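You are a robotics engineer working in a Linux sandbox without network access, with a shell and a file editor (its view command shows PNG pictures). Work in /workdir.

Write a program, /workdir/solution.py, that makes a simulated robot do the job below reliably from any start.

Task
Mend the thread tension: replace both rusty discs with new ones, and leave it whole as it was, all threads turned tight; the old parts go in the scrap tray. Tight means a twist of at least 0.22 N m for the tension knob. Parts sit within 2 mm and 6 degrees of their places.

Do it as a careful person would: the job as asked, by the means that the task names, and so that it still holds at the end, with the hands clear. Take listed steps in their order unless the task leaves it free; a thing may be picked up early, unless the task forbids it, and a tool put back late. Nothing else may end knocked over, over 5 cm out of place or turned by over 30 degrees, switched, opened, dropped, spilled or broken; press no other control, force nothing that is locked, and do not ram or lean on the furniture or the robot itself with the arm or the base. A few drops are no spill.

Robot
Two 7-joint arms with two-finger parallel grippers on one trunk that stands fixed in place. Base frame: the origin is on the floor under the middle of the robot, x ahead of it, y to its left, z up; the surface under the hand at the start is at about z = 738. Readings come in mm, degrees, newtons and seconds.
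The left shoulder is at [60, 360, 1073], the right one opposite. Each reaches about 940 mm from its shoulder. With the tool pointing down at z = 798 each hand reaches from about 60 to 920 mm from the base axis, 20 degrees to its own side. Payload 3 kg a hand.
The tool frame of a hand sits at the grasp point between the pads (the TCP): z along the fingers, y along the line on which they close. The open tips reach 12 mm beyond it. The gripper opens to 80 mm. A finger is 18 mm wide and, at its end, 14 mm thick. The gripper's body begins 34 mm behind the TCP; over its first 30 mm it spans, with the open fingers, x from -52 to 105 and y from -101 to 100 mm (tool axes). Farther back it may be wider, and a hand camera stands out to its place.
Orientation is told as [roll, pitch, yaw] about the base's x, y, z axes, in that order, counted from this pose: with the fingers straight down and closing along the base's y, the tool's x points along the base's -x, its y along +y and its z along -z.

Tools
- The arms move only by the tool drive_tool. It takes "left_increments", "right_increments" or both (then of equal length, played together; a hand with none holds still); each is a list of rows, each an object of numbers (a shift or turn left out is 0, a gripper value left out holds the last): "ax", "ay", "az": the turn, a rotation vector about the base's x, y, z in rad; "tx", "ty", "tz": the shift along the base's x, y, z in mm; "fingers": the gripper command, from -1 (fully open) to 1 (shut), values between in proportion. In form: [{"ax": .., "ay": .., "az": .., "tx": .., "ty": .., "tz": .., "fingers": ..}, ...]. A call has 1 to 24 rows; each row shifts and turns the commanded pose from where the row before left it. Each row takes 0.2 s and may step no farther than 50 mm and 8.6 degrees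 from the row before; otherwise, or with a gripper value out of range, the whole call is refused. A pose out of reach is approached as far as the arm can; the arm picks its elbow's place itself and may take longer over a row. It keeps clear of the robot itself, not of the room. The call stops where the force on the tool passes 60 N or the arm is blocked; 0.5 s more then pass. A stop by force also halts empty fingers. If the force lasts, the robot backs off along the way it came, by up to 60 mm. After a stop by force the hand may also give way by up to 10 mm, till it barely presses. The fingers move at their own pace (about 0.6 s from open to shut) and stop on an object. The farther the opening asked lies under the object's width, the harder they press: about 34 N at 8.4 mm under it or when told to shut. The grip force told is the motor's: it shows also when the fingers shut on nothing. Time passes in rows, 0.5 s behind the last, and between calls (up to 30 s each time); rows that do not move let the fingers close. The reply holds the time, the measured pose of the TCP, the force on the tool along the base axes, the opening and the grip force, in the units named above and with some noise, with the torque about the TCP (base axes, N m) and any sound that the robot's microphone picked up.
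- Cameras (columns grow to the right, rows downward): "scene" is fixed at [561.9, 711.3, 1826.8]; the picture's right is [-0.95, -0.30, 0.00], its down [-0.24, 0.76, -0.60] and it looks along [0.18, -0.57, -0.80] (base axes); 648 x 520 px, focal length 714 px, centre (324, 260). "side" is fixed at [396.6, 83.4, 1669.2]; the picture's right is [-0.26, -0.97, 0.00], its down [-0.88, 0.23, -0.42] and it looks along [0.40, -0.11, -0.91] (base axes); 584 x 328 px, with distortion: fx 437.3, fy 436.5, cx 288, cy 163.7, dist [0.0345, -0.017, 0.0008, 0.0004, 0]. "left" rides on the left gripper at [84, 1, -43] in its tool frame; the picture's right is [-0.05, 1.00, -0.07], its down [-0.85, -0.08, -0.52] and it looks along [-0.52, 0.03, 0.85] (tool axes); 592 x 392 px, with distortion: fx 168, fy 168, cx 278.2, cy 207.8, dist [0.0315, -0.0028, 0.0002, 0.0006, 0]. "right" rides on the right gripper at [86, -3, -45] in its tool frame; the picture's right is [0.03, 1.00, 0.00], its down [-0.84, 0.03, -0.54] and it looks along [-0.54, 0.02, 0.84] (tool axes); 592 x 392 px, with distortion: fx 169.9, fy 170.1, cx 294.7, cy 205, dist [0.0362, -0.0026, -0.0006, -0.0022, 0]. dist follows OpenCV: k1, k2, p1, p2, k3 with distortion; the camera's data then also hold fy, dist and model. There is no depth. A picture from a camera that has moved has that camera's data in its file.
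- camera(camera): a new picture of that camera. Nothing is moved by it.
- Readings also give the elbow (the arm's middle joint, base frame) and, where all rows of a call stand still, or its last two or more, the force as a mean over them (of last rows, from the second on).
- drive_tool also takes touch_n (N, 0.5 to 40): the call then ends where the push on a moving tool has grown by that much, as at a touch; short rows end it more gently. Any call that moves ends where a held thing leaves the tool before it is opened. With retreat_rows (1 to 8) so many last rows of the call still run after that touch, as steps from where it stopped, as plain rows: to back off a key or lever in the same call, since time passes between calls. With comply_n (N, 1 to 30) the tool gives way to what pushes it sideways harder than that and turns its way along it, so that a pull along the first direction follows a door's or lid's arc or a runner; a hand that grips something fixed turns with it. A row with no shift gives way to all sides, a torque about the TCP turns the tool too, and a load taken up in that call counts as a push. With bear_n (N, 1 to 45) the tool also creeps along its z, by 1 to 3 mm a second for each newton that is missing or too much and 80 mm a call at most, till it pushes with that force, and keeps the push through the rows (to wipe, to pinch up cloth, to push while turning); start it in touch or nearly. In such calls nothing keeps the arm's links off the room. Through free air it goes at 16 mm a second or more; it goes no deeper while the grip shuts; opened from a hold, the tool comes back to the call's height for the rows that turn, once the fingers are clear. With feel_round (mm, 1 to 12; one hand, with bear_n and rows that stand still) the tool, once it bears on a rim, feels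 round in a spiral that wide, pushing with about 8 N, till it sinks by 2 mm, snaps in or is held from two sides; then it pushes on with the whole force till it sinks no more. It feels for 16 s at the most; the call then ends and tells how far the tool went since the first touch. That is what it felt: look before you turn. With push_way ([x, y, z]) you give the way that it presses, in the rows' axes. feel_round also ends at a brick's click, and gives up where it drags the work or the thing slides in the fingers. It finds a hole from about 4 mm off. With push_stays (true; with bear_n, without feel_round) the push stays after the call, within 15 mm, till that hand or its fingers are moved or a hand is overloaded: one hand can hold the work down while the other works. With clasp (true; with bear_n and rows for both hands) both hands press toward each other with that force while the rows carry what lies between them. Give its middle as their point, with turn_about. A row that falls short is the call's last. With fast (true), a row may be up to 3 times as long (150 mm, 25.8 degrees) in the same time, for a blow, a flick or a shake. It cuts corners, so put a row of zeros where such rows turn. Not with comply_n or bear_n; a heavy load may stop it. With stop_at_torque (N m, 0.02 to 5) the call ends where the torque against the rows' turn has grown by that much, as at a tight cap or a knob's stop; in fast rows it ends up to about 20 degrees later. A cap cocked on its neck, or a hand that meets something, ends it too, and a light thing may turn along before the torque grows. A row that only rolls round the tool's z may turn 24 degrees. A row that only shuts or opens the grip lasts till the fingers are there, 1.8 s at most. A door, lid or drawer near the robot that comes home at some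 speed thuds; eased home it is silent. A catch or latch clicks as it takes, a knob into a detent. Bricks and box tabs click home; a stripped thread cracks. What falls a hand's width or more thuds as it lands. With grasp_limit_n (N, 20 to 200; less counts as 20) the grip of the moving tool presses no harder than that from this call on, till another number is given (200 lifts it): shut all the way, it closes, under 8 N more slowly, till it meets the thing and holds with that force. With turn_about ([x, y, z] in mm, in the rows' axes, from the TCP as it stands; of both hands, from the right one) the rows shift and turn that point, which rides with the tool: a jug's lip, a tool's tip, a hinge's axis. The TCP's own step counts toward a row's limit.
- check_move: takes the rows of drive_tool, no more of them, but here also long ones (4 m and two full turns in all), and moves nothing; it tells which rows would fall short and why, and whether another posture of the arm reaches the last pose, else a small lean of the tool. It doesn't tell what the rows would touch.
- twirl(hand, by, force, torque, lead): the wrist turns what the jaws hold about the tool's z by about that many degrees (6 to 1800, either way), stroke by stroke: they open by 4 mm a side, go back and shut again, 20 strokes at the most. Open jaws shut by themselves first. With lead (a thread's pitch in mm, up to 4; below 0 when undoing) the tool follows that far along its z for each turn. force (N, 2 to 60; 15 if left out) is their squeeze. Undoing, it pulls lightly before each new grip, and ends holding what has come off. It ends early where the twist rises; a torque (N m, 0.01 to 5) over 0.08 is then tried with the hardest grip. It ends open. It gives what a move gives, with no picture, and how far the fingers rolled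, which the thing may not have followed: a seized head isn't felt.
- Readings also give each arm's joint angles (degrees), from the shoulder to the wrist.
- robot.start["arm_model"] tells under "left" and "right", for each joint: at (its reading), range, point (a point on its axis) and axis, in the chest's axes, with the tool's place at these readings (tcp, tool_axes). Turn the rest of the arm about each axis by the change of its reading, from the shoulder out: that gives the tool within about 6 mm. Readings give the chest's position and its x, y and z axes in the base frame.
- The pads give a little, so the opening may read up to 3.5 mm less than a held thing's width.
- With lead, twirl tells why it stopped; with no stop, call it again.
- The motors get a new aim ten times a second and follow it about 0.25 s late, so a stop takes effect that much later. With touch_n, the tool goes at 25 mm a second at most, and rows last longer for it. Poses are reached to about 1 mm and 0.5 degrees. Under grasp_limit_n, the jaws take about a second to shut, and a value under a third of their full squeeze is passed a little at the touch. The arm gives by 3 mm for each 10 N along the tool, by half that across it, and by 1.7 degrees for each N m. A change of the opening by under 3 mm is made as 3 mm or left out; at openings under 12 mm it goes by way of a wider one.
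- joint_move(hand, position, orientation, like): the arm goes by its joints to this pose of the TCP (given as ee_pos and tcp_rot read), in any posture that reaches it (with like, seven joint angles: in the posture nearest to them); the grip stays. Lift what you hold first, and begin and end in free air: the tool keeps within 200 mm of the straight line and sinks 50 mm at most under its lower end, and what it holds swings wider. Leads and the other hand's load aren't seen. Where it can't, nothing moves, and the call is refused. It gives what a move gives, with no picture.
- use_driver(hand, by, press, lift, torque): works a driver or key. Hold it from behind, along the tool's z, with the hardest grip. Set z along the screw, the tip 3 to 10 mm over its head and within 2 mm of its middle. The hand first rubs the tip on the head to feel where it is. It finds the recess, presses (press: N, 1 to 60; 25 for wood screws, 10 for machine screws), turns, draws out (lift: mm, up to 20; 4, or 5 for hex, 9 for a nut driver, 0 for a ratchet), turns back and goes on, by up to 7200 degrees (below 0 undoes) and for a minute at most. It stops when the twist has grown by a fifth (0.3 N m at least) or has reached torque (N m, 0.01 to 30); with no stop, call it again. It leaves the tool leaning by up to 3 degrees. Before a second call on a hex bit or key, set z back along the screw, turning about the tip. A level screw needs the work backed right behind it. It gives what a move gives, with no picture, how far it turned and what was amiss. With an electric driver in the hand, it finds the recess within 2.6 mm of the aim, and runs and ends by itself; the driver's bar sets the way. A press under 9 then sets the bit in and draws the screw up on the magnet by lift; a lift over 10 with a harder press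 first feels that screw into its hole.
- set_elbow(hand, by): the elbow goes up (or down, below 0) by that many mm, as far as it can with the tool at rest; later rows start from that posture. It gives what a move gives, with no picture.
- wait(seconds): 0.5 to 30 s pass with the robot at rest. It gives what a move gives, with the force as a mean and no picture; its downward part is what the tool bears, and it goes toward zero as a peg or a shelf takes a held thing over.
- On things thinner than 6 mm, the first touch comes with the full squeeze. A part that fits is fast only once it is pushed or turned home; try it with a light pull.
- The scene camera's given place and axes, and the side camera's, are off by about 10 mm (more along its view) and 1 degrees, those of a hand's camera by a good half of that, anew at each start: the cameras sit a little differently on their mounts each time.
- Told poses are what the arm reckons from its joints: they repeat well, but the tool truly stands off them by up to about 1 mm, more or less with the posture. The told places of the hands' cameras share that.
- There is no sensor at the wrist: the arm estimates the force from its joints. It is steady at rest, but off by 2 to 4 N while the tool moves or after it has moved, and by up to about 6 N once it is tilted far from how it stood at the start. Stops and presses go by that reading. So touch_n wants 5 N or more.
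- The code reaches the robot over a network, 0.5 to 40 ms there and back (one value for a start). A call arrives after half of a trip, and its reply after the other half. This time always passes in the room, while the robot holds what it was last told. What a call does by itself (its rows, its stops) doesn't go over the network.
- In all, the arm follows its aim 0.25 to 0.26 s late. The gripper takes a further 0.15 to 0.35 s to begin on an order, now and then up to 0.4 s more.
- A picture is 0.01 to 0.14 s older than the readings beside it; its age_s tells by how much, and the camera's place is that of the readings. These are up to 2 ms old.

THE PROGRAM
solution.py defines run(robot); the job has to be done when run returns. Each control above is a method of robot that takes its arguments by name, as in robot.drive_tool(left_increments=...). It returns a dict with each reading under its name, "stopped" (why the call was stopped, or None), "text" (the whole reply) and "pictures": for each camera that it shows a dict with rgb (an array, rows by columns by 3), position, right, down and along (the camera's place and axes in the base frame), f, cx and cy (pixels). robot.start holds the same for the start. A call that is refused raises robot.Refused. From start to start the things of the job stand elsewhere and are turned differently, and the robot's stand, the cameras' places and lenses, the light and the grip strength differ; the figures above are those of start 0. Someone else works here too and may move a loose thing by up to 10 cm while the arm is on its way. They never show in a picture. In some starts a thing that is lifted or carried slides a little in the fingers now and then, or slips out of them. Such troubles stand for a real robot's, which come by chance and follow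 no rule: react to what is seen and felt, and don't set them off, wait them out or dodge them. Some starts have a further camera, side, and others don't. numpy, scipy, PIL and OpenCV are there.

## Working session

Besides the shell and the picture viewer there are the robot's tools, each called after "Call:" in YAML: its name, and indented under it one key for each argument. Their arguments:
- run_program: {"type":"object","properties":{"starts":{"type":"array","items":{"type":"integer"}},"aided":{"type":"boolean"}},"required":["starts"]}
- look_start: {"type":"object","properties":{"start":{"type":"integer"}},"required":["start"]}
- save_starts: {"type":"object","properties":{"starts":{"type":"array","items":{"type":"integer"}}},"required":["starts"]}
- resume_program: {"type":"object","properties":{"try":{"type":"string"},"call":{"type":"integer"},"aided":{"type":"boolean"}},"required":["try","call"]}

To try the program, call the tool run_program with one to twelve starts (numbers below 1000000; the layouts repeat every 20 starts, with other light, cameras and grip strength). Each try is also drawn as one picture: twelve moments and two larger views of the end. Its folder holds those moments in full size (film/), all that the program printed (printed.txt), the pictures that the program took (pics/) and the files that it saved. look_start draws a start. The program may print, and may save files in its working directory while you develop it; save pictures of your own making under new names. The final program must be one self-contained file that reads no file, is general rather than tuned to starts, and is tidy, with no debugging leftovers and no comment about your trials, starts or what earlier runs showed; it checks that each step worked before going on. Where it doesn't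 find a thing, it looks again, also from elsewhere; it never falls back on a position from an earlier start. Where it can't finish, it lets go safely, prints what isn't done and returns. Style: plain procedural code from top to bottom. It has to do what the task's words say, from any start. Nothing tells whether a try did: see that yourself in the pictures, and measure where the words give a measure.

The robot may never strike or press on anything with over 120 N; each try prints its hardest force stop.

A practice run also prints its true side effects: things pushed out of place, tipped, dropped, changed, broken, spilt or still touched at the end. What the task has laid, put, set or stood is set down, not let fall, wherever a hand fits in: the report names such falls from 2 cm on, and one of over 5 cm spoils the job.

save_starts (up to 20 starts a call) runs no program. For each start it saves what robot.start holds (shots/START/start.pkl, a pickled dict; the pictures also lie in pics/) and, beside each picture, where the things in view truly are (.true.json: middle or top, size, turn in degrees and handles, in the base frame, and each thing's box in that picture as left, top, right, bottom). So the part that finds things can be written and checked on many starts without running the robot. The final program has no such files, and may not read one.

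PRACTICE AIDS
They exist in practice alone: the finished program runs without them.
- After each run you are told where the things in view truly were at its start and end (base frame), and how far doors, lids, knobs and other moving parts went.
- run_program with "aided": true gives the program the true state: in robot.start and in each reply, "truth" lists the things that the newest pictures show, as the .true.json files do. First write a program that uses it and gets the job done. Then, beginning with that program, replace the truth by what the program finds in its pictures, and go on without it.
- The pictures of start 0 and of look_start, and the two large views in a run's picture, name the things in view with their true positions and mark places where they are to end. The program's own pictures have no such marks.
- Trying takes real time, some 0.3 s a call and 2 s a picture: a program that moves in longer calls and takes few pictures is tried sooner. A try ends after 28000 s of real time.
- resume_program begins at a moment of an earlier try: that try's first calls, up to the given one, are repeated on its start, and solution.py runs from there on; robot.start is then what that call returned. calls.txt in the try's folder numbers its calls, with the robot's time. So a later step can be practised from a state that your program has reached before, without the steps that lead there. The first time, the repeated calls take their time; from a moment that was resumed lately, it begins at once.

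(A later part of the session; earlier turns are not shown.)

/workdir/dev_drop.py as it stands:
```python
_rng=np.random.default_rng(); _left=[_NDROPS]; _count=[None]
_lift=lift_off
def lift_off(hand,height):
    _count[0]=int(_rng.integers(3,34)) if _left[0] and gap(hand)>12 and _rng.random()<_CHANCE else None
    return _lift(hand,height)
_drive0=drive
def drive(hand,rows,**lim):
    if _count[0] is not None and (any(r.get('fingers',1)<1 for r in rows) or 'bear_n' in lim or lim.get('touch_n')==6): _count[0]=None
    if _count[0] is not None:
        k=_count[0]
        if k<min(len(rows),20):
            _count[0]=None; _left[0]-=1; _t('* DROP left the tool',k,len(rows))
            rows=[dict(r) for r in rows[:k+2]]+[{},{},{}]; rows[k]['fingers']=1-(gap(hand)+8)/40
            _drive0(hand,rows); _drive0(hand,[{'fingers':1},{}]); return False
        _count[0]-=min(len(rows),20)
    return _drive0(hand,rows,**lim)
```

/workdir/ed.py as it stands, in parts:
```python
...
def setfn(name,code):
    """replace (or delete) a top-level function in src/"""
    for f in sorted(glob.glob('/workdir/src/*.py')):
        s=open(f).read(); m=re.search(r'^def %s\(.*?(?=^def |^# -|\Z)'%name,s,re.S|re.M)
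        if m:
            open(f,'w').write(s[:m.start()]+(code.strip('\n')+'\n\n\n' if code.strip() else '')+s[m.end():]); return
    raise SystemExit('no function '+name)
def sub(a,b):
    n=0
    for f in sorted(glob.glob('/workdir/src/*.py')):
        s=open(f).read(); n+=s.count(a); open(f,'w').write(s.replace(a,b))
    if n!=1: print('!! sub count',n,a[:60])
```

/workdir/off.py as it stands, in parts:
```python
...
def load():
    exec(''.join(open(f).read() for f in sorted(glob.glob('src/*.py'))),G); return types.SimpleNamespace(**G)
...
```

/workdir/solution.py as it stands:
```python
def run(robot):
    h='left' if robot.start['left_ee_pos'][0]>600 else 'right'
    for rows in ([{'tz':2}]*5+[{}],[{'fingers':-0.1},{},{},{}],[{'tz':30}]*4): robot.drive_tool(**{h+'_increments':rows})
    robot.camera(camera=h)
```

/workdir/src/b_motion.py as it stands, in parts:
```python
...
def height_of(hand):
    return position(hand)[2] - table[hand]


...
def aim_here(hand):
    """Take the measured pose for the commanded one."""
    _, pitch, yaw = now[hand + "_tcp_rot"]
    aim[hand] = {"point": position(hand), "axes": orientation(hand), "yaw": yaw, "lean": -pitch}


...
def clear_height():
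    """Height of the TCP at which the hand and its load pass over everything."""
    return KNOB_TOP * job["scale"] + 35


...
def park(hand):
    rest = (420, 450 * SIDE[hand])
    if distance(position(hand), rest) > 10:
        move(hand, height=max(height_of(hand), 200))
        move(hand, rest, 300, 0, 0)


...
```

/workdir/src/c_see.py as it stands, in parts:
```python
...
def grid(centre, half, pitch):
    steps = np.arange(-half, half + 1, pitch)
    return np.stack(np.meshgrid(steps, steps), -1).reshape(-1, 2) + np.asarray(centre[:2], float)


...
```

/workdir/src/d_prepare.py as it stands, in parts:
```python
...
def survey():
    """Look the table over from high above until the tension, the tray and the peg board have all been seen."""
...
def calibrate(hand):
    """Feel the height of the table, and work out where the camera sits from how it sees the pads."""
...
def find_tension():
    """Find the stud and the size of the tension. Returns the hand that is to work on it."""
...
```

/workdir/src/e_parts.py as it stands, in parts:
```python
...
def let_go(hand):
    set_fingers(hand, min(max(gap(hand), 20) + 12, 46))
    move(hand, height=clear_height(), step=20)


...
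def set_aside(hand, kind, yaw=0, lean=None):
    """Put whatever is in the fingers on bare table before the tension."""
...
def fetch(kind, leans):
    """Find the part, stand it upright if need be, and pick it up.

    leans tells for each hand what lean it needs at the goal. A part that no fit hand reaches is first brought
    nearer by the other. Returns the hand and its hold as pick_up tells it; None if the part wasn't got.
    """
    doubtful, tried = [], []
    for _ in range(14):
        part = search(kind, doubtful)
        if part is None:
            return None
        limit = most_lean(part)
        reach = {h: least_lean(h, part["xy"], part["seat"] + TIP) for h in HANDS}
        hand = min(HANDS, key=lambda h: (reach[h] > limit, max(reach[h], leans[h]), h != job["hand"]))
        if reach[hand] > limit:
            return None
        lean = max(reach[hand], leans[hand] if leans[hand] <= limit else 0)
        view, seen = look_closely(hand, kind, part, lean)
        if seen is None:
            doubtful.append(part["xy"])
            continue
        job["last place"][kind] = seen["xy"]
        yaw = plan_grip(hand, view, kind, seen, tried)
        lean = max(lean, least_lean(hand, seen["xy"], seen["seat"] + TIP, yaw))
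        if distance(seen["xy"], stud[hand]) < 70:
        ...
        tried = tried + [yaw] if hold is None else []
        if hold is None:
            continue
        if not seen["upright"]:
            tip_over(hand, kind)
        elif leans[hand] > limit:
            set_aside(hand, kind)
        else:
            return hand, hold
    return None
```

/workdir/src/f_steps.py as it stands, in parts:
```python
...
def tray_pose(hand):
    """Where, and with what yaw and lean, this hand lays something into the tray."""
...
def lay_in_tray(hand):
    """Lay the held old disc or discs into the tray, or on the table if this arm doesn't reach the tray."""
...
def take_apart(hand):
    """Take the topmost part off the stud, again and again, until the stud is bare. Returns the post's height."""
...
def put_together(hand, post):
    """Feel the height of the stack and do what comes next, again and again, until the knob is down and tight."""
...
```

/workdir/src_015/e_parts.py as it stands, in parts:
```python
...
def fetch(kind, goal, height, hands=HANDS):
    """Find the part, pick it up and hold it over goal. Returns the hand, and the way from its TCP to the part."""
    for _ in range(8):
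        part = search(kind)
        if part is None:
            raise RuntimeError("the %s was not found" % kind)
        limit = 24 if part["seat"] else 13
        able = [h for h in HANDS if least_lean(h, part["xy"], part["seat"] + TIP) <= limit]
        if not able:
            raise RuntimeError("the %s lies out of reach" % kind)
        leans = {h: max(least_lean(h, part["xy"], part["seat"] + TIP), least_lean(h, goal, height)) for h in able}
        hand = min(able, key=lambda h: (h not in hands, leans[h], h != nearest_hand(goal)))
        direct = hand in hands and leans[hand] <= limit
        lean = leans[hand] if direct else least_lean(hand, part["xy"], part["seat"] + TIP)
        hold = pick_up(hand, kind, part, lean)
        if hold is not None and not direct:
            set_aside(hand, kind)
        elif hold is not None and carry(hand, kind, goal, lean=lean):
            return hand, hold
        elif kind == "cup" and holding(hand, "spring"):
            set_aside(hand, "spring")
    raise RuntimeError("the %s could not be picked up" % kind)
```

```bash
cd /workdir && cat src/f_steps.py; cat dev_log.py; cat ed.py; cat rep.py; cat c.sh
```

```text
# ---------------------------------------------------------------- taking apart

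def unscrew(hand, top):
    """Turn the knob off in half turns, and end holding it."""
    travel(hand, stud[hand], lean=0, opening=48)
    move(hand, yaw=-90, turn=20)
    settle(hand)
    height = top - 8 * job["scale"]
    move(hand, height=height, step=5, touch_n=10)
    for stroke in range(30):
        width = set_fingers(hand, 0)
        if not holding(hand, "knob"):
            return
        before = position(hand)
        height += 0.5
        move(hand, height=height, yaw=90, turn=20, still=2)
        after = position(hand)
        if stroke < 5:
            stud.update(dict.fromkeys(HANDS, (before + after)[:2] / 2))
        else:
            move(hand, height=height + 5, step=1.5, still=2)
            if position(hand)[2] - after[2] > 3:
                return
        move(hand, stud[hand], height, lean=0)
        set_fingers(hand, width + 14)
        move(hand, yaw=-90, turn=20)
        settle(hand)
    raise RuntimeError("the knob does not come off")


def take_off_knob(hand, top):
    unscrew(hand, top)
    if lift_off(hand, clear_height()):
        set_aside(hand, "knob")


def take_off_cup(hand):
    """Grip the cup just above the discs, and set it aside with the spring standing in it."""
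    travel(hand, stud[hand], lean=0, opening=40)
    if move(hand, height=DISCS_TOP * job["scale"] + 1.3 + TIP, step=5, touch_n=8):
        settle(hand)
    set_fingers(hand, 0)
    if lift_off(hand, clear_height()):
        set_aside(hand, "cup")


def tray_pose(hand):
    """Where, and with what yaw and lean, this hand lays something into the tray."""
    xy, yaw = job["tray"].mean(0), 0
    if least_lean(hand, xy, 18) > 13:
        outward = (xy - (60, 360 * SIDE[hand])) / distance(xy, (60, 360 * SIDE[hand]))
        xy, yaw = xy - 12 * outward, np.clip(np.degrees(np.arcsin(outward[1])), -25, 25)
    return xy, yaw, least_lean(hand, xy, 18, yaw)


def lay_in_tray(hand):
    """Lay the held old disc or discs into the tray, or on the table if this arm doesn't reach the tray."""
    grip_lean = aim[hand]["lean"]
    for _ in range(3):
        seen_at, _, lean = tray_pose(hand)
        if lean > 20 or not carry(hand, "rusty", seen_at, lean=least_lean(hand, seen_at, clear_height())):
            break
        look(hand)
        xy, yaw, lean = tray_pose(hand)
        if lean <= 20 and distance(xy, seen_at) < 30 and carry(hand, "rusty", xy, yaw, np.clip(grip_lean, lean, 20)):
            set_down(hand)
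            return
    set_aside(hand, "rusty")


def take_off_discs(hand, top):
    """Grip the old discs together and scrap them. The hand leans, so that its palm passes beside the stud."""
    grip = np.r_[stud[hand], (POST_TOP * job["scale"] + top) / 2] - 7 * attitude(0, 30)[:, 2]
    travel(hand, grip, lean=30, opening=2 * RADIUS["rusty"] * job["scale"] + 11)
    move(hand, height=grip[2], step=5, touch_n=8)
    if height_of(hand) > grip[2] + 5:
        return
    set_fingers(hand, 0)
    if not holding(hand, "rusty"):
        let_go(hand)
    elif lift_off(hand, clear_height()):
        lay_in_tray(hand)


def take_apart(hand):
    """Take the topmost part off the stud, again and again, until the stud is bare. Returns the post's height."""
    top = KNOB_TOP * job["scale"]
    for _ in range(14):
        level = top / job["scale"]
        if abs(level - SPRING_TOP) < 4:
            job["scale"] = top / SPRING_TOP  # surer than the knob, which may have sat short of tight
        if level > STUD_TOP:
            take_off_knob(hand, top)
        elif level > DISCS_TOP + 4:
            take_off_cup(hand)
        else:
            travel(hand, stud[hand], opening=60)
            if level < POST_TOP + 2 and find_stack(look(hand), stud[hand], 8) is None:
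                return top
            take_off_discs(hand, top)
        top = probe(hand)
    raise RuntimeError("the stud could not be cleared")


def scrap_strays():
    """Bring rusty discs that lie outside the tray into it. True if none is left."""
    for _ in range(5):
        job["last place"]["rusty"] = stud[job["hand"]]
        held = fetch("rusty", {hand: tray_pose(hand)[2] - 7 for hand in HANDS})
        if held is None:
            break
        lay_in_tray(held[0])


# ---------------------------------------------------------------- putting together

def on_stud(hand):
    """Whether the stud stands in the held part, which then can be shifted neither forward nor back."""
    xy, height = position(hand)[:2], height_of(hand) + 0.5
    ends = []
    for shift in (2.5, -2.5):
        move(hand, xy + (shift, 0), height, step=2.5)
        ends.append(position(hand)[0])
    move(hand, (np.mean(ends), xy[1]))
    return ends[0] - ends[1] < 3.2


def thread_on(hand, hold):
    """Lower the held part onto the tip of the stud and feel for its hole. True once the stud is in it."""
    contact = STUD_TOP * job["scale"] - hold[2]
    move(hand, stud[hand] - hold[:2], contact + 10, step=20)
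    settle(hand)
    if gap(hand) > 12:
        touch_down(hand, contact - 6)
    if gap(hand) < 12:
        return False
    if on_stud(hand):
        return True
    drive(hand, [{}] * 3, bear_n=8, feel_round=5, push_way=[0, 0, -1])
    aim_here(hand)
    return on_stud(hand)


def fit(kind, seat):
    """Fetch the part and slide it down the stud. If the stud doesn't find its hole, it goes back on the table."""
    leans = {h: least_lean(h, stud[h], seat + TIP) if kind == "disc" or h == job["hand"] else 90 for h in HANDS}
    held = fetch(kind, leans)
    if held is None:
        raise RuntimeError("the %s was not found or could not be picked up" % kind)
    hand, hold = held
    if carry(hand, kind, stud[hand], lean=aim[hand]["lean"]) and thread_on(hand, hold):
        move(hand, height=max(seat - hold[2] - 3, STUD_TOP * job["scale"] - PALM + 0.5), step=3, touch_n=8)
        let_go(hand)
    elif lift_off(hand, clear_height()):
        set_aside(hand, kind)


def turn_a_little(hand):
    """Turn on by four degrees and tell the torque at rest."""
    move(hand, yaw=aim[hand]["yaw"] - 4, still=2)
    return now[hand + "_torque"][2]


def tighten(hand):
    """Grip the knob and turn it in small steps, never back. True if it was felt to be tight."""
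    idle = np.mean([turn_a_little(hand) for _ in range(6)])
    set_fingers(hand, 0)
    twists = [0, 0]
    for _ in range(24):
        twists.append(turn_a_little(hand) - idle)
        if np.median(twists[-3:]) > 3 * TIGHT:
            return True
    return np.percentile(twists, 80) > 1.4 * TIGHT  # slipping fingers still drive it at each of its corners


def screw_on(hand):
    """Run the knob down in half turns until it resists, then tighten it. True if it ended tight."""
    height = (KNOB_TOP - 8) * job["scale"]
    travel(hand, stud[hand], lean=0, opening=46)
    move(hand, height=height, step=5, touch_n=10)
    resists = tight = False
    for _ in range(26):
        move(hand, stud[hand], height, lean=0)
        move(hand, yaw=90, turn=20)
        settle(hand)
        if resists:
            resists, tight = False, tighten(hand)
        else:
            set_fingers(hand, 0)
            move(hand, height=height - 1.5)
            free = move(hand, height=height - 2, yaw=-90, turn=10, stop_at_torque=0.45)
            resists = not free or now[hand + "_torque"][2] > 0.28
        if tight or not holding(hand, "knob"):
            break
        set_fingers(hand, gap(hand) + 12)
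    let_go(hand)
    return tight


def put_together(hand, post):
    """Feel the height of the stack and do what comes next, again and again, until the knob is down and tight."""
    top, tight = post, False
    for _ in range(16):
        level = POST_TOP + (top - post) / job["scale"]
        if level < DISCS_TOP - 2:
            job["last place"]["disc"] = job["board"].mean(0)
            fit("disc", top)
        elif level < DISCS_TOP + 4:
            fit("cup", top)
        elif level < DISCS_TOP + TALL["cup"] + 4:
            fit("spring", top - TALL["cup"] / 2)
        elif abs(level - SPRING_TOP) < 2.2:
            fit("knob", STUD_TOP * job["scale"] - 5)
        elif level < KNOB_TOP - 6:
            take_off_cup(hand)
        elif not tight:
            tight = screw_on(hand)
        elif level > KNOB_TOP + 2:
            tight = False
            take_off_knob(hand, top)
        else:
            return
        top = probe(hand)
    raise RuntimeError("the parts are not all back on the stud and tight")


def mend():
    survey()
    for hand in HANDS:
        calibrate(hand)
    hand = job["hand"] = find_tension()
    post = take_apart(hand)
    scrap_strays()
    put_together(hand, post)


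def run(robot):
    global bot
    bot = robot
    now.update(robot.start)
    cells = grid((550, 0), 450, CELL)
    job.update({"scale": 1.07, "last place": {}, "cells": cells, "bare": np.zeros(len(cells), np.uint8)})
    for hand in HANDS:
        table[hand] = TABLE
        aim_here(hand)
    try:
        mend()
    except RuntimeError as trouble:
        print("Not done:", trouble)
    for hand in HANDS:
        park(hand)


# ===================== development only
import pickle as _pk, sys as _sys, traceback as _tb, types as _ty
_LOG=[]; _TR=open('trace.txt','w'); _truth=[]
np.set_printoptions(precision=1,suppress=True,linewidth=250,legacy='1.25')
def _t(*a): print(now.get('time'),*a,file=_TR,flush=True)
def _who():
    f=_sys._getframe(2); o=[]
    while f:
        n=f.f_code.co_name
        if n in globals() and n not in('drive','move','run','mend','look') and n[0]!='_': o.append(n)
        f=f.f_back
    return '<'.join(o[:3])
def _short(x):
    if isinstance(x,dict): return '{view}' if 'rays' in x else '{'+' '.join(f'{k}:{_short(v)}' for k,v in x.items() if k!='outline')+'}'
    if isinstance(x,(list,tuple)): return '('+', '.join(map(_short,x))+')'
    if isinstance(x,float): return '%.2f'%x
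    return str(x).replace('\n','')
def _wrap(n):
    f=globals()[n]
    def _g(*a,**k):
        r=f(*a,**k); _t('*',n,_short(a),'->',_short(r)); return r
    globals()[n]=_g
for _n in 'plan_grip tighten probe find_stack find_parts search pick_up fetch on_stud thread_on set_aside screw_on lift_off calibrate free_spot unscrew'.split():
    if _n in globals(): _wrap(_n)
_run=run
def _hook(kw): pass
def run(robot):
    def _drive(**kw):
        _hook(kw)
        r=robot.drive_tool(**kw); h='left' if 'left_increments' in kw else 'right'
        ex=[l[:110] for l in r['text'].split('\n') if not l.startswith(('left_','right_','time','chest','taken','stops so')) and 'joints allow' not in l and 'as much as was asked' not in l and not l.startswith('stopped')]+(['STOP',r['stopped'][:70]] if r['stopped'] else [])
        p=np.array(r[h+'_ee_pos']); print(r['time'],' ',h[0],_who(),len(kw[h+'_increments']),p-[0,0,table[h]],'e',p-aim[h]['point'],r[h+'_tcp_rot'],'F',r[h+'_force'],'Tz',r[h+'_torque'][2],'g',r[h+'_finger_gap'],*ex,file=_TR,flush=True)
        return r
    def _cam(camera):
        r=robot.camera(camera=camera); _truth[:]=r.get('truth',[])
        _LOG.append(dict(tag=_who(),h=camera,pic=r['pictures'][camera],truth=r.get('truth',[]),now={k:v for k,v in now.items() if k.startswith(('left','right','time'))},eye=dict(eye),table=dict(table),stud=dict(stud),job=_pk.loads(_pk.dumps({k:v for k,v in job.items() if k not in('cells','bare')}))))
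        _t('# pic',len(_LOG)-1,camera,_who(),*[f"{t['name'][-6:].replace(' ','_')}{[int(v) for v in t['centre']]}{t['tilt'] or ''}".replace(' ','') for t in _truth if 'centre' in t and t['name']!='leaflet'])
        return r
    try: _run(_ty.SimpleNamespace(start=robot.start,drive_tool=_drive,camera=_cam,wait=robot.wait,Refused=robot.Refused,joint_move=robot.joint_move,check_move=robot.check_move))
    except Exception: print(_tb.format_exc()[-700:])
    finally: _pk.dump(_LOG,open('log.pkl','wb')); _t('* end',_short({k:v for k,v in job.items() if k in('scale','knob top')}),_short(eye),_short(table),_short(stud))
import re,glob
def setfn(name,code):
    """replace (or delete) a top-level function in src/"""
    for f in sorted(glob.glob('/workdir/src/*.py')):
        s=open(f).read(); m=re.search(r'^def %s\(.*?(?=^def |^# -|\Z)'%name,s,re.S|re.M)
        if m:
            open(f,'w').write(s[:m.start()]+(code.strip('\n')+'\n\n\n' if code.strip() else '')+s[m.end():]); return
    raise SystemExit('no function '+name)
def sub(a,b):
    n=0
    for f in sorted(glob.glob('/workdir/src/*.py')):
        s=open(f).read(); n+=s.count(a); open(f,'w').write(s.replace(a,b))
    if n!=1: print('!! sub count',n,a[:60])
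import glob,re,sys,collections
for f in sorted(glob.glob(sys.argv[1]+'/trace.txt')):
    s=open(f).read(); L=s.split('\n')
    p=[float(x) for x in re.findall(r'\* probe \(\w+\) -> ([\d.]+)',s)]
    tz=[float(x) for x in re.findall(r'turn_a_little.* Tz (\S+)',s)]
    print(f.split('/')[1][9:],'P',' '.join('%.0f'%(x/p[0]*113.7) for x in p[1:-1]),'%.1f'%(p[-1]-p[0]) if p else '','| T',len(tz),*['%.1f'%t for t in tz[-5:]])
    c=collections.Counter()
    for l in L:
        if 'left the tool' in l: c['SLIP@'+l.split()[0]+l.split()[2]]+=1
        elif 'heard' in l: c['heard@'+l.split()[0]+l.split()[2]+re.search(r'heard: \w+',l)[0][6:]]+=1
        elif 'STOP' in l and not re.search(r' (touch_down|probe|screw_on)<',l): c['stop:'+l.split()[2]]+=1
        if re.search(r'\* pick_up.*None$',l): c['missed']+=1
        if re.search(r'\* thread_on.*False',l): c['nohole']+=1
        if re.search(r'\* on_stud.*False',l): c['feel']+=1
        m=re.search(r'\* search \((\w+),.*-> \{',l)
        if m: c['s_'+m[1]]+=1
    for k,n in(('s_disc',2),('s_cup',1),('s_knob',1)): c[k]-=n
    if +c: print('     ',dict(+c))
sed -E 's/ e \[[^]]*\]//; s/Tz \S+ //; s/<take_apart//; s/<put_together//; s/stopped in row/r/; s/\(\{view\}, /(/; s/seat:0 //g; s/misfit/mf/g; s/upright:True heading:None//g; s/ +/ /g' | cut -c1-${1:-170}
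```

```bash
cd /workdir && cp -r src src_021 && cat > e9.py <<'EOF'
from ed import *
setfn('scrap_strays','''
def scrap_strays():
    """Bring rusty discs that lie outside the tray into it. True if none is left."""
    for _ in range(5):
        job["last place"]["rusty"] = stud[job["hand"]]
        try:
            held = fetch("rusty", {hand: tray_pose(hand)[2] - 7 for hand in HANDS})
        except RuntimeError:
            return False
        if held is None:
            return True
        lay_in_tray(held[0])
    return False
''')
setfn('mend','''
# ---------------------------------------------------------------- the job

def stand_back():
    """Let go of what is still held, on the table if it has been lifted, and take both hands clear."""
    for hand in HANDS:
        aim_here(hand)
        if now[hand + "_finger_force"] > 10 and gap(hand) > 12:
            if height_of(hand) > clear_height() - 5:
                set_aside(hand, "part")
            let_go(hand)
    for hand in HANDS:
        park(hand)
''')
setfn('run','''
def run(robot):
    global bot
    bot = robot
    now.update(robot.start)
    cells = grid((550, 0), 450, CELL)
    job.update({"scale": 1.07, "last place": {}, "cells": cells, "bare": np.zeros(len(cells), np.uint8)})
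    for hand in HANDS:
        table[hand] = TABLE
        aim_here(hand)

    post, scrapped, whole = None, False, False
    try:
        survey()
        for hand in HANDS:
            calibrate(hand)
        job["hand"] = find_tension()
        post = take_apart(job["hand"])
        scrapped = scrap_strays()
        put_together(job["hand"], post)
        whole = True
    except (RuntimeError, robot.Refused) as trouble:
        print("Stopped:", trouble)
    stand_back()

    if post is None:
        print("Not done: the rusty discs are not off the stud.")
    if not scrapped:
        print("Not done: the rusty discs are not both in the scrap tray.")
    if not whole:
        print("Not done: the tension is not whole and tight with two new discs.")
''')
sub('''    nearer by the other. Returns the hand and its hold as pick_up tells it; None if the part wasn't got.''','''    nearer by the other. Returns the hand and its hold as pick_up tells it; None if no such part is seen.''')
sub('''        if reach[hand] > limit:
            return None
''','''        if reach[hand] > limit:
            raise RuntimeError("the %s lies out of reach" % kind)
''')
sub('''            return hand, hold
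    return None
''','''            return hand, hold
    raise RuntimeError("the %s could not be picked up" % kind)
''')
sub('"the %s was not found or could not be picked up"','"the %s was not found"')
EOF
python e9.py; cat > build.sh <<'EOF'
#!/bin/sh
# build.sh [dev|drop]
cd /workdir
python - "$1" <<'P'
import glob,sys
s=''.join(open(f).read().rstrip('\n')+'\n\n\n' for f in sorted(glob.glob('src/*.py'))).rstrip('\n')+'\n'
if sys.argv[1] in('dev','drop'): s+='\n\n'+open('dev_log.py').read()
if sys.argv[1]=='drop': s+='_NDROPS=3;_CHANCE=0.5\n'+open('dev_drop.py').read()
open('solution.py','w').write(s); compile(s,'solution.py','exec')
P
EOF
chmod +x build.sh; ./build.sh dev; wc -l solution.py; tail -90 src/f_steps.py | head -50
```

```text
1004 solution.py
        move(hand, stud[hand], height, lean=0)
        move(hand, yaw=90, turn=20)
        settle(hand)
        if resists:
            resists, tight = False, tighten(hand)
        else:
            set_fingers(hand, 0)
            move(hand, height=height - 1.5)
            free = move(hand, height=height - 2, yaw=-90, turn=10, stop_at_torque=0.45)
            resists = not free or now[hand + "_torque"][2] > 0.28
        if tight or not holding(hand, "knob"):
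            break
        set_fingers(hand, gap(hand) + 12)
    let_go(hand)
    return tight


def put_together(hand, post):
    """Feel the height of the stack and do what comes next, again and again, until the knob is down and tight."""
    top, tight = post, False
    for _ in range(16):
        level = POST_TOP + (top - post) / job["scale"]
        if level < DISCS_TOP - 2:
            job["last place"]["disc"] = job["board"].mean(0)
            fit("disc", top)
        elif level < DISCS_TOP + 4:
            fit("cup", top)
        elif level < DISCS_TOP + TALL["cup"] + 4:
            fit("spring", top - TALL["cup"] / 2)
        elif abs(level - SPRING_TOP) < 2.2:
            fit("knob", STUD_TOP * job["scale"] - 5)
        elif level < KNOB_TOP - 6:
            take_off_cup(hand)
        elif not tight:
            tight = screw_on(hand)
        elif level > KNOB_TOP + 2:
            tight = False
            take_off_knob(hand, top)
        else:
            return
        top = probe(hand)
    raise RuntimeError("the parts are not all back on the stud and tight")


# ---------------------------------------------------------------- the job

def stand_back():
    """Let go of what is still held, on the table if it has been lifted, and take both hands clear."""
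    for hand in HANDS:
        aim_here(hand)
```

Call:
run_program:
  starts: [61,62,63,64,65,66,67,68]

```text
start 61: the program ran to its end; ended at 687 s after 413 calls; force stops 0; side effects: none; picture: runs/022_start61/film.png
truly, at the start (base frame, mm): tension disc middle [834.0, -202.0, 756.0], turned -64.0 degrees; tension disc middle [846.0, -269.0, 756.0], turned -71.0 degrees; spring cup middle [782.0, 11.0, 805.0], turned -76.0 degrees; tension spring middle [782.0, 11.0, 818.0], turned -76.0 degrees; tension knob middle [782.0, 11.0, 843.0], turned 109.0 degrees; rusty disc middle [782.0, 11.0, 799.0], turned -76.0 degrees; scrap tray top [706.0, 194.0, 739.0], turned -43.0 degrees; scrap tray middle [706.0, 194.0, 747.0], turned -43.0 degrees
truly, at the end (base frame, mm): tension disc middle [783.0, 11.0, 795.0], turned -69.0 degrees; tension disc middle [783.0, 11.0, 799.0], turned -72.0 degrees; spring cup middle [783.0, 11.0, 805.0], turned -77.0 degrees; tension spring middle [783.0, 11.0, 817.0], turned -76.0 degrees; tension knob middle [782.0, 11.0, 841.0], turned -164.0 degrees; rusty disc middle [712.0, 194.0, 741.0], turned -77.0 degrees; rusty disc middle [712.0, 194.0, 745.0], turned -77.0 degrees; scrap tray top [708.0, 194.0, 739.0], turned -43.0 degrees

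start 62: the program ran to its end; ended at 714 s after 432 calls; force stops 0; side effects: none; picture: runs/022_start62/film.png
truly, at the start (base frame, mm): tension disc middle [789.0, -115.0, 752.0], turned 79.0 degrees; tension disc middle [770.0, -179.0, 752.0], turned 79.0 degrees; spring cup middle [713.0, 101.0, 800.0], turned -83.0 degrees; tension spring middle [713.0, 101.0, 812.0], turned -83.0 degrees; tension knob middle [713.0, 101.0, 836.0], turned -13.0 degrees; rusty disc middle [713.0, 101.0, 790.0], turned -83.0 degrees; rusty disc middle [713.0, 101.0, 794.0], turned -83.0 degrees; scrap tray top [683.0, 275.0, 735.0], turned -53.0 degrees; peg board middle [780.0, -148.0, 744.0], turned -106.0 degrees; scrap tray middle [683.0, 275.0, 743.0], turned -53.0 degrees
truly, at the end (base frame, mm): tension disc middle [713.0, 101.0, 794.0], turned 76.0 degrees; tension disc middle [713.0, 101.0, 790.0], turned 78.0 degrees; spring cup middle [713.0, 101.0, 800.0], turned -83.0 degrees; tension spring middle [714.0, 101.0, 812.0], turned -84.0 degrees; tension knob middle [713.0, 101.0, 835.0], turned -34.0 degrees; rusty disc middle [690.0, 275.0, 737.0], turned -85.0 degrees; rusty disc middle [691.0, 275.0, 741.0], turned -85.0 degrees; scrap tray top [684.0, 275.0, 735.0], turned -53.0 degrees; scrap tray middle [684.0, 275.0, 743.0], turned -53.0 degrees

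start 63: the program ran to its end; ended at 722 s after 432 calls; force stops 0; side effects: none; picture: runs/022_start63/film.png
truly, at the start (base frame, mm): tension disc middle [697.0, -162.0, 759.0], turned -56.0 degrees; tension disc middle [747.0, -215.0, 759.0], turned -63.0 degrees; spring cup middle [728.0, 58.0, 811.0], turned -79.0 degrees; tension spring middle [728.0, 58.0, 824.0], turned -79.0 degrees; tension knob middle [728.0, 58.0, 849.0], turned -79.0 degrees; rusty disc middle [728.0, 58.0, 800.0], turned -79.0 degrees; rusty disc middle [728.0, 58.0, 804.0], turned -79.0 degrees; scrap tray top [590.0, 205.0, 740.0], turned -74.0 degrees; scrap tray middle [590.0, 205.0, 747.0], turned -74.0 degrees; peg board middle [722.0, -189.0, 750.0], turned -47.0 degrees
truly, at the end (base frame, mm): tension disc middle [729.0, 58.0, 800.0], turned -55.0 degrees; tension disc middle [729.0, 58.0, 804.0], turned -64.0 degrees; spring cup middle [728.0, 58.0, 811.0], turned -78.0 degrees; tension spring middle [729.0, 58.0, 824.0], turned -78.0 degrees; tension knob middle [728.0, 58.0, 849.0], turned -80.0 degrees; rusty disc middle [594.0, 206.0, 742.0], turned -79.0 degrees; rusty disc middle [595.0, 206.0, 746.0], turned -79.0 degrees; scrap tray top [591.0, 205.0, 740.0], turned -74.0 degrees; scrap tray middle [591.0, 205.0, 747.0], turned -74.0 degrees

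start 64: the program ran to its end; ended at 689 s after 423 calls; force stops 0; side effects: none; picture: runs/022_start64/film.png
truly, at the start (base frame, mm): tension disc middle [784.0, -242.0, 768.0], turned 109.0 degrees; tension disc middle [785.0, -309.0, 768.0], turned -69.0 degrees; spring cup middle [786.0, -96.0, 816.0], turned -89.0 degrees; tension spring middle [786.0, -96.0, 828.0], turned -89.0 degrees; tension knob middle [786.0, -97.0, 853.0], turned 141.0 degrees; rusty disc middle [786.0, -97.0, 810.0], turned -89.0 degrees; scrap tray top [765.0, 106.0, 750.0], turned -87.0 degrees; scrap tray middle [765.0, 106.0, 758.0], turned -87.0 degrees; peg board middle [785.0, -275.0, 760.0], turned -88.0 degrees
truly, at the end (base frame, mm): tension disc middle [786.0, -96.0, 810.0], turned 110.0 degrees; tension disc middle [785.0, -96.0, 806.0], turned -69.0 degrees; spring cup middle [786.0, -97.0, 816.0], turned -76.0 degrees; tension spring middle [786.0, -97.0, 828.0], turned -62.0 degrees; tension knob middle [786.0, -96.0, 851.0], turned -151.0 degrees; rusty disc middle [759.0, 100.0, 752.0], turned -63.0 degrees; rusty disc middle [759.0, 100.0, 756.0], turned -63.0 degrees; scrap tray top [767.0, 107.0, 750.0], turned -88.0 degrees

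start 65: the program ran to its end; ended at 690 s after 459 calls; force stops 0; side effects: none; picture: runs/022_start65/film.png
truly, at the start (base frame, mm): tension disc middle [640.0, -269.0, 767.0], turned -65.0 degrees; tension disc middle [636.0, -335.0, 767.0], turned 93.0 degrees; spring cup middle [668.0, -106.0, 814.0], turned -96.0 degrees; tension spring middle [668.0, -106.0, 826.0], turned -96.0 degrees; tension knob middle [668.0, -106.0, 849.0], turned 157.0 degrees; rusty disc middle [668.0, -106.0, 804.0], turned -96.0 degrees; rusty disc middle [668.0, -106.0, 808.0], turned -96.0 degrees; scrap tray top [633.0, 74.0, 750.0], turned -112.0 degrees; scrap tray middle [633.0, 74.0, 759.0], turned -112.0 degrees; peg board middle [638.0, -302.0, 759.0], turned -93.0 degrees
truly, at the end (base frame, mm): tension disc middle [668.0, -105.0, 804.0], turned -66.0 degrees; tension disc middle [668.0, -105.0, 808.0], turned 93.0 degrees; spring cup middle [668.0, -106.0, 814.0], turned -98.0 degrees; tension spring middle [668.0, -106.0, 826.0], turned -98.0 degrees; tension knob middle [668.0, -106.0, 849.0], turned -109.0 degrees; rusty disc middle [638.0, 77.0, 752.0], turned -96.0 degrees; rusty disc middle [640.0, 77.0, 756.0], turned -96.0 degrees; scrap tray top [633.0, 74.0, 750.0], turned -112.0 degrees; peg board middle [638.0, -301.0, 759.0], turned -93.0 degrees

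start 66: the program ran to its end; ended at 730 s after 450 calls; force stops 0; side effects: none; picture: runs/022_start66/film.png
truly, at the start (base frame, mm): tension disc middle [555.0, -174.0, 751.0], turned 129.0 degrees; tension disc middle [591.0, -229.0, 751.0], turned -61.0 degrees; spring cup middle [724.0, 13.0, 799.0], turned -101.0 degrees; tension spring middle [724.0, 13.0, 811.0], turned -101.0 degrees; tension knob middle [724.0, 13.0, 834.0], turned 4.0 degrees; rusty disc middle [724.0, 13.0, 789.0], turned -101.0 degrees; rusty disc middle [724.0, 13.0, 793.0], turned -101.0 degrees; scrap tray top [763.0, 265.0, 734.0], turned -115.0 degrees; peg board middle [573.0, -201.0, 744.0], turned -56.0 degrees; scrap tray middle [763.0, 265.0, 743.0], turned -115.0 degrees
truly, at the end (base frame, mm): tension disc middle [725.0, 12.0, 789.0], turned 128.0 degrees; tension disc middle [725.0, 13.0, 793.0], turned -62.0 degrees; spring cup middle [725.0, 12.0, 799.0], turned -104.0 degrees; tension spring middle [725.0, 13.0, 811.0], turned -101.0 degrees; tension knob middle [724.0, 13.0, 834.0], turned -83.0 degrees; rusty disc middle [769.0, 267.0, 736.0], turned -103.0 degrees; rusty disc middle [769.0, 268.0, 740.0], turned -102.0 degrees; scrap tray top [763.0, 265.0, 734.0], turned -115.0 degrees; peg board middle [573.0, -201.0, 744.0], turned -56.0 degrees

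start 67: the program ran to its end; ended at 676 s after 414 calls; force stops 0; side effects: none; picture: runs/022_start67/film.png
truly, at the start (base frame, mm): tension disc middle [723.0, 149.0, 757.0], turned -57.0 degrees; tension disc middle [697.0, 216.0, 757.0], turned 120.0 degrees; spring cup middle [742.0, -100.0, 809.0], turned -91.0 degrees; tension spring middle [742.0, -100.0, 822.0], turned -91.0 degrees; tension knob middle [742.0, -100.0, 848.0], turned -118.0 degrees; rusty disc middle [742.0, -100.0, 798.0], turned -91.0 degrees; rusty disc middle [742.0, -100.0, 802.0], turned -91.0 degrees; scrap tray top [626.0, -251.0, 738.0], turned 52.0 degrees; scrap tray middle [626.0, -251.0, 747.0], turned 52.0 degrees; peg board middle [709.0, 182.0, 749.0], turned 111.0 degrees
truly, at the end (base frame, mm): tension disc middle [742.0, -100.0, 798.0], turned -58.0 degrees; tension disc middle [742.0, -100.0, 802.0], turned 120.0 degrees; spring cup middle [742.0, -100.0, 809.0], turned -92.0 degrees; tension spring middle [742.0, -100.0, 822.0], turned -92.0 degrees; tension knob middle [742.0, -100.0, 847.0], turned 177.0 degrees; rusty disc middle [630.0, -250.0, 740.0], turned -92.0 degrees; rusty disc middle [632.0, -250.0, 745.0], turned -92.0 degrees; scrap tray top [627.0, -252.0, 738.0], turned 52.0 degrees; scrap tray middle [627.0, -252.0, 747.0], turned 52.0 degrees

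start 68: the program ran to its end; ended at 762 s after 471 calls; force stops 0; side effects: none; picture: runs/022_start68/film.png
truly, at the start (base frame, mm): tension disc middle [803.0, -116.0, 770.0], turned -132.0 degrees; tension disc middle [781.0, -186.0, 770.0], turned 68.0 degrees; spring cup middle [721.0, 28.0, 822.0], turned -79.0 degrees; tension spring middle [721.0, 28.0, 835.0], turned -79.0 degrees; tension knob middle [721.0, 28.0, 860.0], turned -79.0 degrees; rusty disc middle [721.0, 28.0, 811.0], turned -79.0 degrees; rusty disc middle [721.0, 28.0, 815.0], turned -79.0 degrees; scrap tray top [739.0, 283.0, 751.0], turned -56.0 degrees; peg board middle [792.0, -151.0, 762.0], turned -107.0 degrees; scrap tray middle [739.0, 283.0, 759.0], turned -56.0 degrees
truly, at the end (base frame, mm): tension disc middle [722.0, 28.0, 815.0], turned -132.0 degrees; tension disc middle [722.0, 28.0, 811.0], turned 67.0 degrees; spring cup middle [721.0, 28.0, 822.0], turned -78.0 degrees; tension spring middle [721.0, 28.0, 835.0], turned -78.0 degrees; tension knob middle [721.0, 28.0, 860.0], turned -44.0 degrees; rusty disc middle [743.0, 281.0, 753.0], turned -78.0 degrees; rusty disc middle [745.0, 281.0, 757.0], turned -79.0 degrees; scrap tray top [740.0, 282.0, 751.0], turned -56.0 degrees
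```

```bash
cd /workdir; python rep.py 'runs/022*'; cat runs/022*/printed.txt
```

```text
61 P 91 63 56 59 63 91 118 -1.3 | T 12 0.5 0.6 0.9 0.6 0.7
      {'stop:fit<put_together': 1}
62 P 91 63 56 60 63 91 118 -1.2 | T 30 0.1 0.3 0.7 0.6 0.6
      {'stop:fit<put_together': 1}
63 P 92 64 56 60 64 92 119 0.0 | T 17 0.7 0.2 0.4 0.8 1.0
64 P 91 63 56 59 63 91 118 -1.7 | T 20 -0.1 0.2 0.5 0.7 0.8
      {'stop:fit<put_together': 1}
65 P 92 64 56 60 63 91 118 -0.4 | T 60 0.5 0.4 0.3 0.2 -0.0
66 P 92 64 56 60 64 92 118 0.0 | T 60 0.6 0.1 0.2 -0.1 0.2
      {'SLIP@186.2travel<carry<set_aside': 1, 'stop:fit<put_together': 1}
67 P 91 63 56 60 63 92 118 -1.0 | T 13 0.5 0.4 0.6 0.9 0.9
      {'stop:fit<put_together': 1}
68 P 92 64 56 60 64 92 119 0.0 | T 30 0.5 0.4 0.4 0.0 0.7
```

View /workdir/runs/022_start68/film.png

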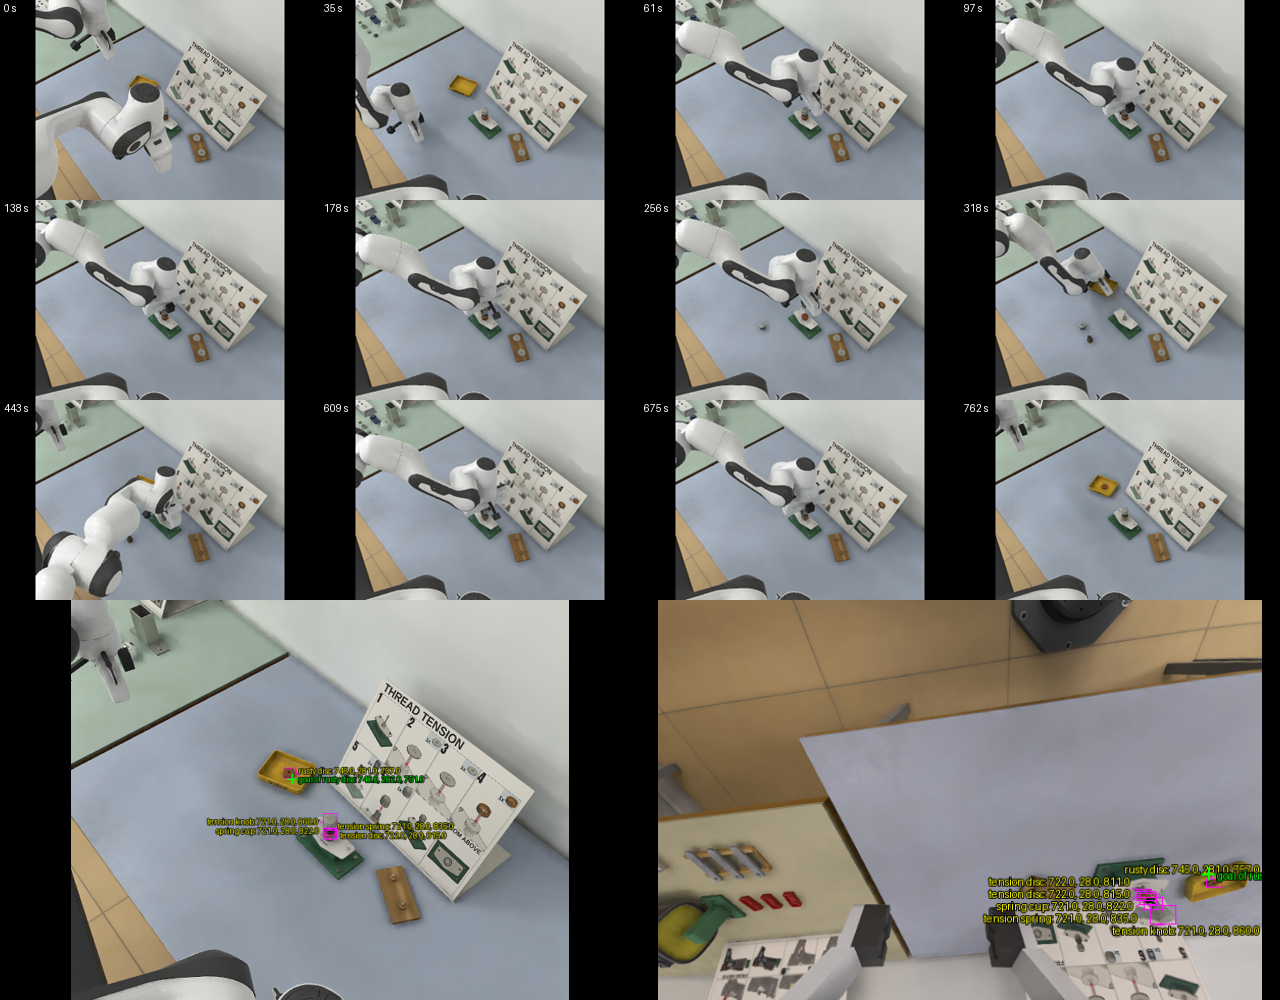

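```bash
cd /workdir && ls shots | head -30 | tr '\n' ' '; ls shots/3 shots/3/pics; python -c "
import json,glob
f=sorted(glob.glob('shots/3/**/*.true.json',recursive=True))
for x in f[:1]+f[-2:]:
    print(x)
    d=json.load(open(x))
    for t in (d if isinstance(d,list) else d.get('things',d)): print('  ',t)
" | cut -c1-420; ls runs/022_start68 runs/022_start68/film
```

```text
0 1 10 11 12 13 14 15 16 17 18 19 2 20 21 22 23 24 25 26 27 28 29 3 30 31 32 33 34 35 shots/3:
pics
start.pkl

shots/3/pics:
000_left.json
000_left.png
000_left.true.json
000_right.json
000_right.png
000_right.true.json
000_scene.json
000_scene.png
000_scene.true.json
000_side.json
000_side.png
000_side.true.json
shots/3/pics/000_left.true.json
   {'name': 'tension disc', 'centre': [697.0, -162.0, 759.0], 'size': [33.0, 33.0, 4.0], 'yaw': -56.0, 'tilt': 0, 'foot_top_z': [757.0, 761.0], 'box': [75, 167, 97, 186]}
   {'name': 'tension disc', 'centre': [747.0, -215.0, 759.0], 'size': [33.0, 33.0, 4.0], 'yaw': -63.0, 'tilt': 0, 'foot_top_z': [757.0, 761.0], 'box': [60, 195, 80, 211]}
   {'name': 'spring cup', 'centre': [728.0, 58.0, 811.0], 'size': [28.0, 28.0, 9.0], 'yaw': -79.0, 'tilt': 0, 'foot_top_z': [806.0, 816.0], 'box': [196, 195, 215, 211]}
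   {'name': 'tension spring', 'centre': [728.0, 58.0, 824.0], 'size': [21.0, 21.0, 27.0], 'yaw': -79.0, 'tilt': 0, 'foot_top_z': [811.0, 838.0], 'box': [198, 199, 213, 210]}
   {'name': 'tension knob', 'centre': [728.0, 58.0, 849.0], 'size': [32.0, 32.0, 24.0], 'yaw': -79.0, 'tilt': 0, 'foot_top_z': [837.0, 861.0], 'box': [185, 203, 212, 230]}
   {'name': 'rusty disc', 'centre': [728.0, 58.0, 800.0], 'size': [33.0, 33.0, 4.0], 'yaw': -79.0, 'tilt': 0, 'foot_top_z': [798.0, 802.0]}
   {'name': 'rusty disc', 'centre': [728.0, 58.0, 804.0], 'size': [33.0, 33.0, 4.0], 'yaw': -79.0, 'tilt': 0, 'foot_top_z': [802.0, 806.0], 'box': [196, 192, 218, 209]}
   {'name': 'scrap tray', 'top': [590.0, 205.0, 740.0], 'size': [117.0, 93.0], 'yaw': -74.0}
   {'name': 'scrap tray', 'centre': [590.0, 205.0, 747.0], 'size': [122.0, 99.0, 23.0], 'yaw': -74.0, 'tilt': 0, 'foot_top_z': [736.0, 759.0], 'box': [246, 51, 344, 144]}
   {'name': 'peg board', 'centre': [722.0, -189.0, 750.0], 'size': [135.0, 62.0, 29.0], 'yaw': -47.0, 'tilt': 0, 'foot_top_z': [736.0, 765.0], 'box': [54, 148, 119, 220]}
shots/3/pics/000_scene.true.json
   {'name': 'tension disc', 'centre': [697.0, -162.0, 759.0], 'size': [33.0, 33.0, 4.0], 'yaw': -56.0, 'tilt': 0, 'foot_top_z': [757.0, 761.0], 'box': [324, 372, 346, 387]}
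   {'name': 'tension disc', 'centre': [747.0, -215.0, 759.0], 'size': [33.0, 33.0, 4.0], 'yaw': -63.0, 'tilt': 0, 'foot_top_z': [757.0, 761.0], 'box': [361, 393, 383, 409]}
   {'name': 'spring cup', 'centre': [728.0, 58.0, 811.0], 'size': [28.0, 28.0, 9.0], 'yaw': -79.0, 'tilt': 0, 'foot_top_z': [806.0, 816.0], 'box': [329, 270, 345, 282]}
   {'name': 'tension spring', 'centre': [728.0, 58.0, 824.0], 'size': [21.0, 21.0, 27.0], 'yaw': -79.0, 'tilt': 0, 'foot_top_z': [811.0, 838.0], 'box': [332, 267, 343, 277]}
   {'name': 'tension knob', 'centre': [728.0, 58.0, 849.0], 'size': [32.0, 32.0, 24.0], 'yaw': -79.0, 'tilt': 0, 'foot_top_z': [837.0, 861.0], 'box': [329, 249, 347, 268]}
   {'name': 'rusty disc', 'centre': [728.0, 58.0, 800.0], 'size': [33.0, 33.0, 4.0], 'yaw': -79.0, 'tilt': 0, 'foot_top_z': [798.0, 802.0], 'box': [328, 281, 346, 287]}
   {'name': 'rusty disc', 'centre': [728.0, 58.0, 804.0], 'size': [33.0, 33.0, 4.0], 'yaw': -79.0, 'tilt': 0, 'foot_top_z': [802.0, 806.0], 'box': [328, 277, 346, 285]}
   {'name': 'scrap tray', 'top': [590.0, 205.0, 740.0], 'size': [117.0, 93.0], 'yaw': -74.0}
   {'name': 'scrap tray', 'centre': [590.0, 205.0, 747.0], 'size': [122.0, 99.0, 23.0], 'yaw': -74.0, 'tilt': 0, 'foot_top_z': [736.0, 759.0], 'box': [227, 244, 291, 290]}
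   {'name': 'peg board', 'centre': [722.0, -189.0, 750.0], 'size': [135.0, 62.0, 29.0], 'yaw': -47.0, 'tilt': 0, 'foot_top_z': [736.0, 765.0], 'box': [307, 368, 399, 432]}
shots/3/pics/000_side.true.json
   {'name': 'tension disc', 'centre': [697.0, -162.0, 759.0], 'size': [33.0, 33.0, 4.0], 'yaw': -56.0, 'tilt': 0, 'foot_top_z': [757.0, 761.0], 'box': [347, 171, 361, 184]}
   {'name': 'tension disc', 'centre': [747.0, -215.0, 759.0], 'size': [33.0, 33.0, 4.0], 'yaw': -63.0, 'tilt': 0, 'foot_top_z': [757.0, 761.0], 'box': [372, 155, 386, 169]}
   {'name': 'spring cup', 'centre': [728.0, 58.0, 811.0], 'size': [28.0, 28.0, 9.0], 'yaw': -79.0, 'tilt': 0, 'foot_top_z': [806.0, 816.0], 'box': [258, 140, 271, 148]}
   {'name': 'tension spring', 'centre': [728.0, 58.0, 824.0], 'size': [21.0, 21.0, 27.0], 'yaw': -79.0, 'tilt': 0, 'foot_top_z': [811.0, 838.0]}
   {'name': 'tension knob', 'centre': [728.0, 58.0, 849.0], 'size': [32.0, 32.0, 24.0], 'yaw': -79.0, 'tilt': 0, 'foot_top_z': [837.0, 861.0], 'box': [256, 127, 271, 143]}
   {'name': 'rusty disc', 'centre': [728.0, 58.0, 800.0], 'size': [33.0, 33.0, 4.0], 'yaw': -79.0, 'tilt': 0, 'foot_top_z': [798.0, 802.0]}
   {'name': 'rusty disc', 'centre': [728.0, 58.0, 804.0], 'size': [33.0, 33.0, 4.0], 'yaw': -79.0, 'tilt': 0, 'foot_top_z': [802.0, 806.0], 'box': [257, 139, 271, 150]}
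   {'name': 'scrap tray', 'top': [590.0, 205.0, 740.0], 'size': [117.0, 93.0], 'yaw': -74.0}
   {'name': 'scrap tray', 'centre': [590.0, 205.0, 747.0], 'size': [122.0, 99.0, 23.0], 'yaw': -74.0, 'tilt': 0, 'foot_top_z': [736.0, 759.0], 'box': [166, 170, 220, 217]}
   {'name': 'peg board', 'centre': [722.0, -189.0, 750.0], 'size': [135.0, 62.0, 29.0], 'yaw': -47.0, 'tilt': 0, 'foot_top_z': [736.0, 765.0], 'box': [334, 148, 395, 197]}
runs/022_start68:
calls.txt
film
film.png
log.pkl
pics
printed.txt
solution.py
trace.txt

runs/022_start68/film:
00_0s.png
01_35s.png
02_61s.png
03_97s.png
04_138s.png
05_178s.png
06_256s.png
07_318s.png
08_443s.png
09_609s.png
10_675s.png
11_762s.png
```

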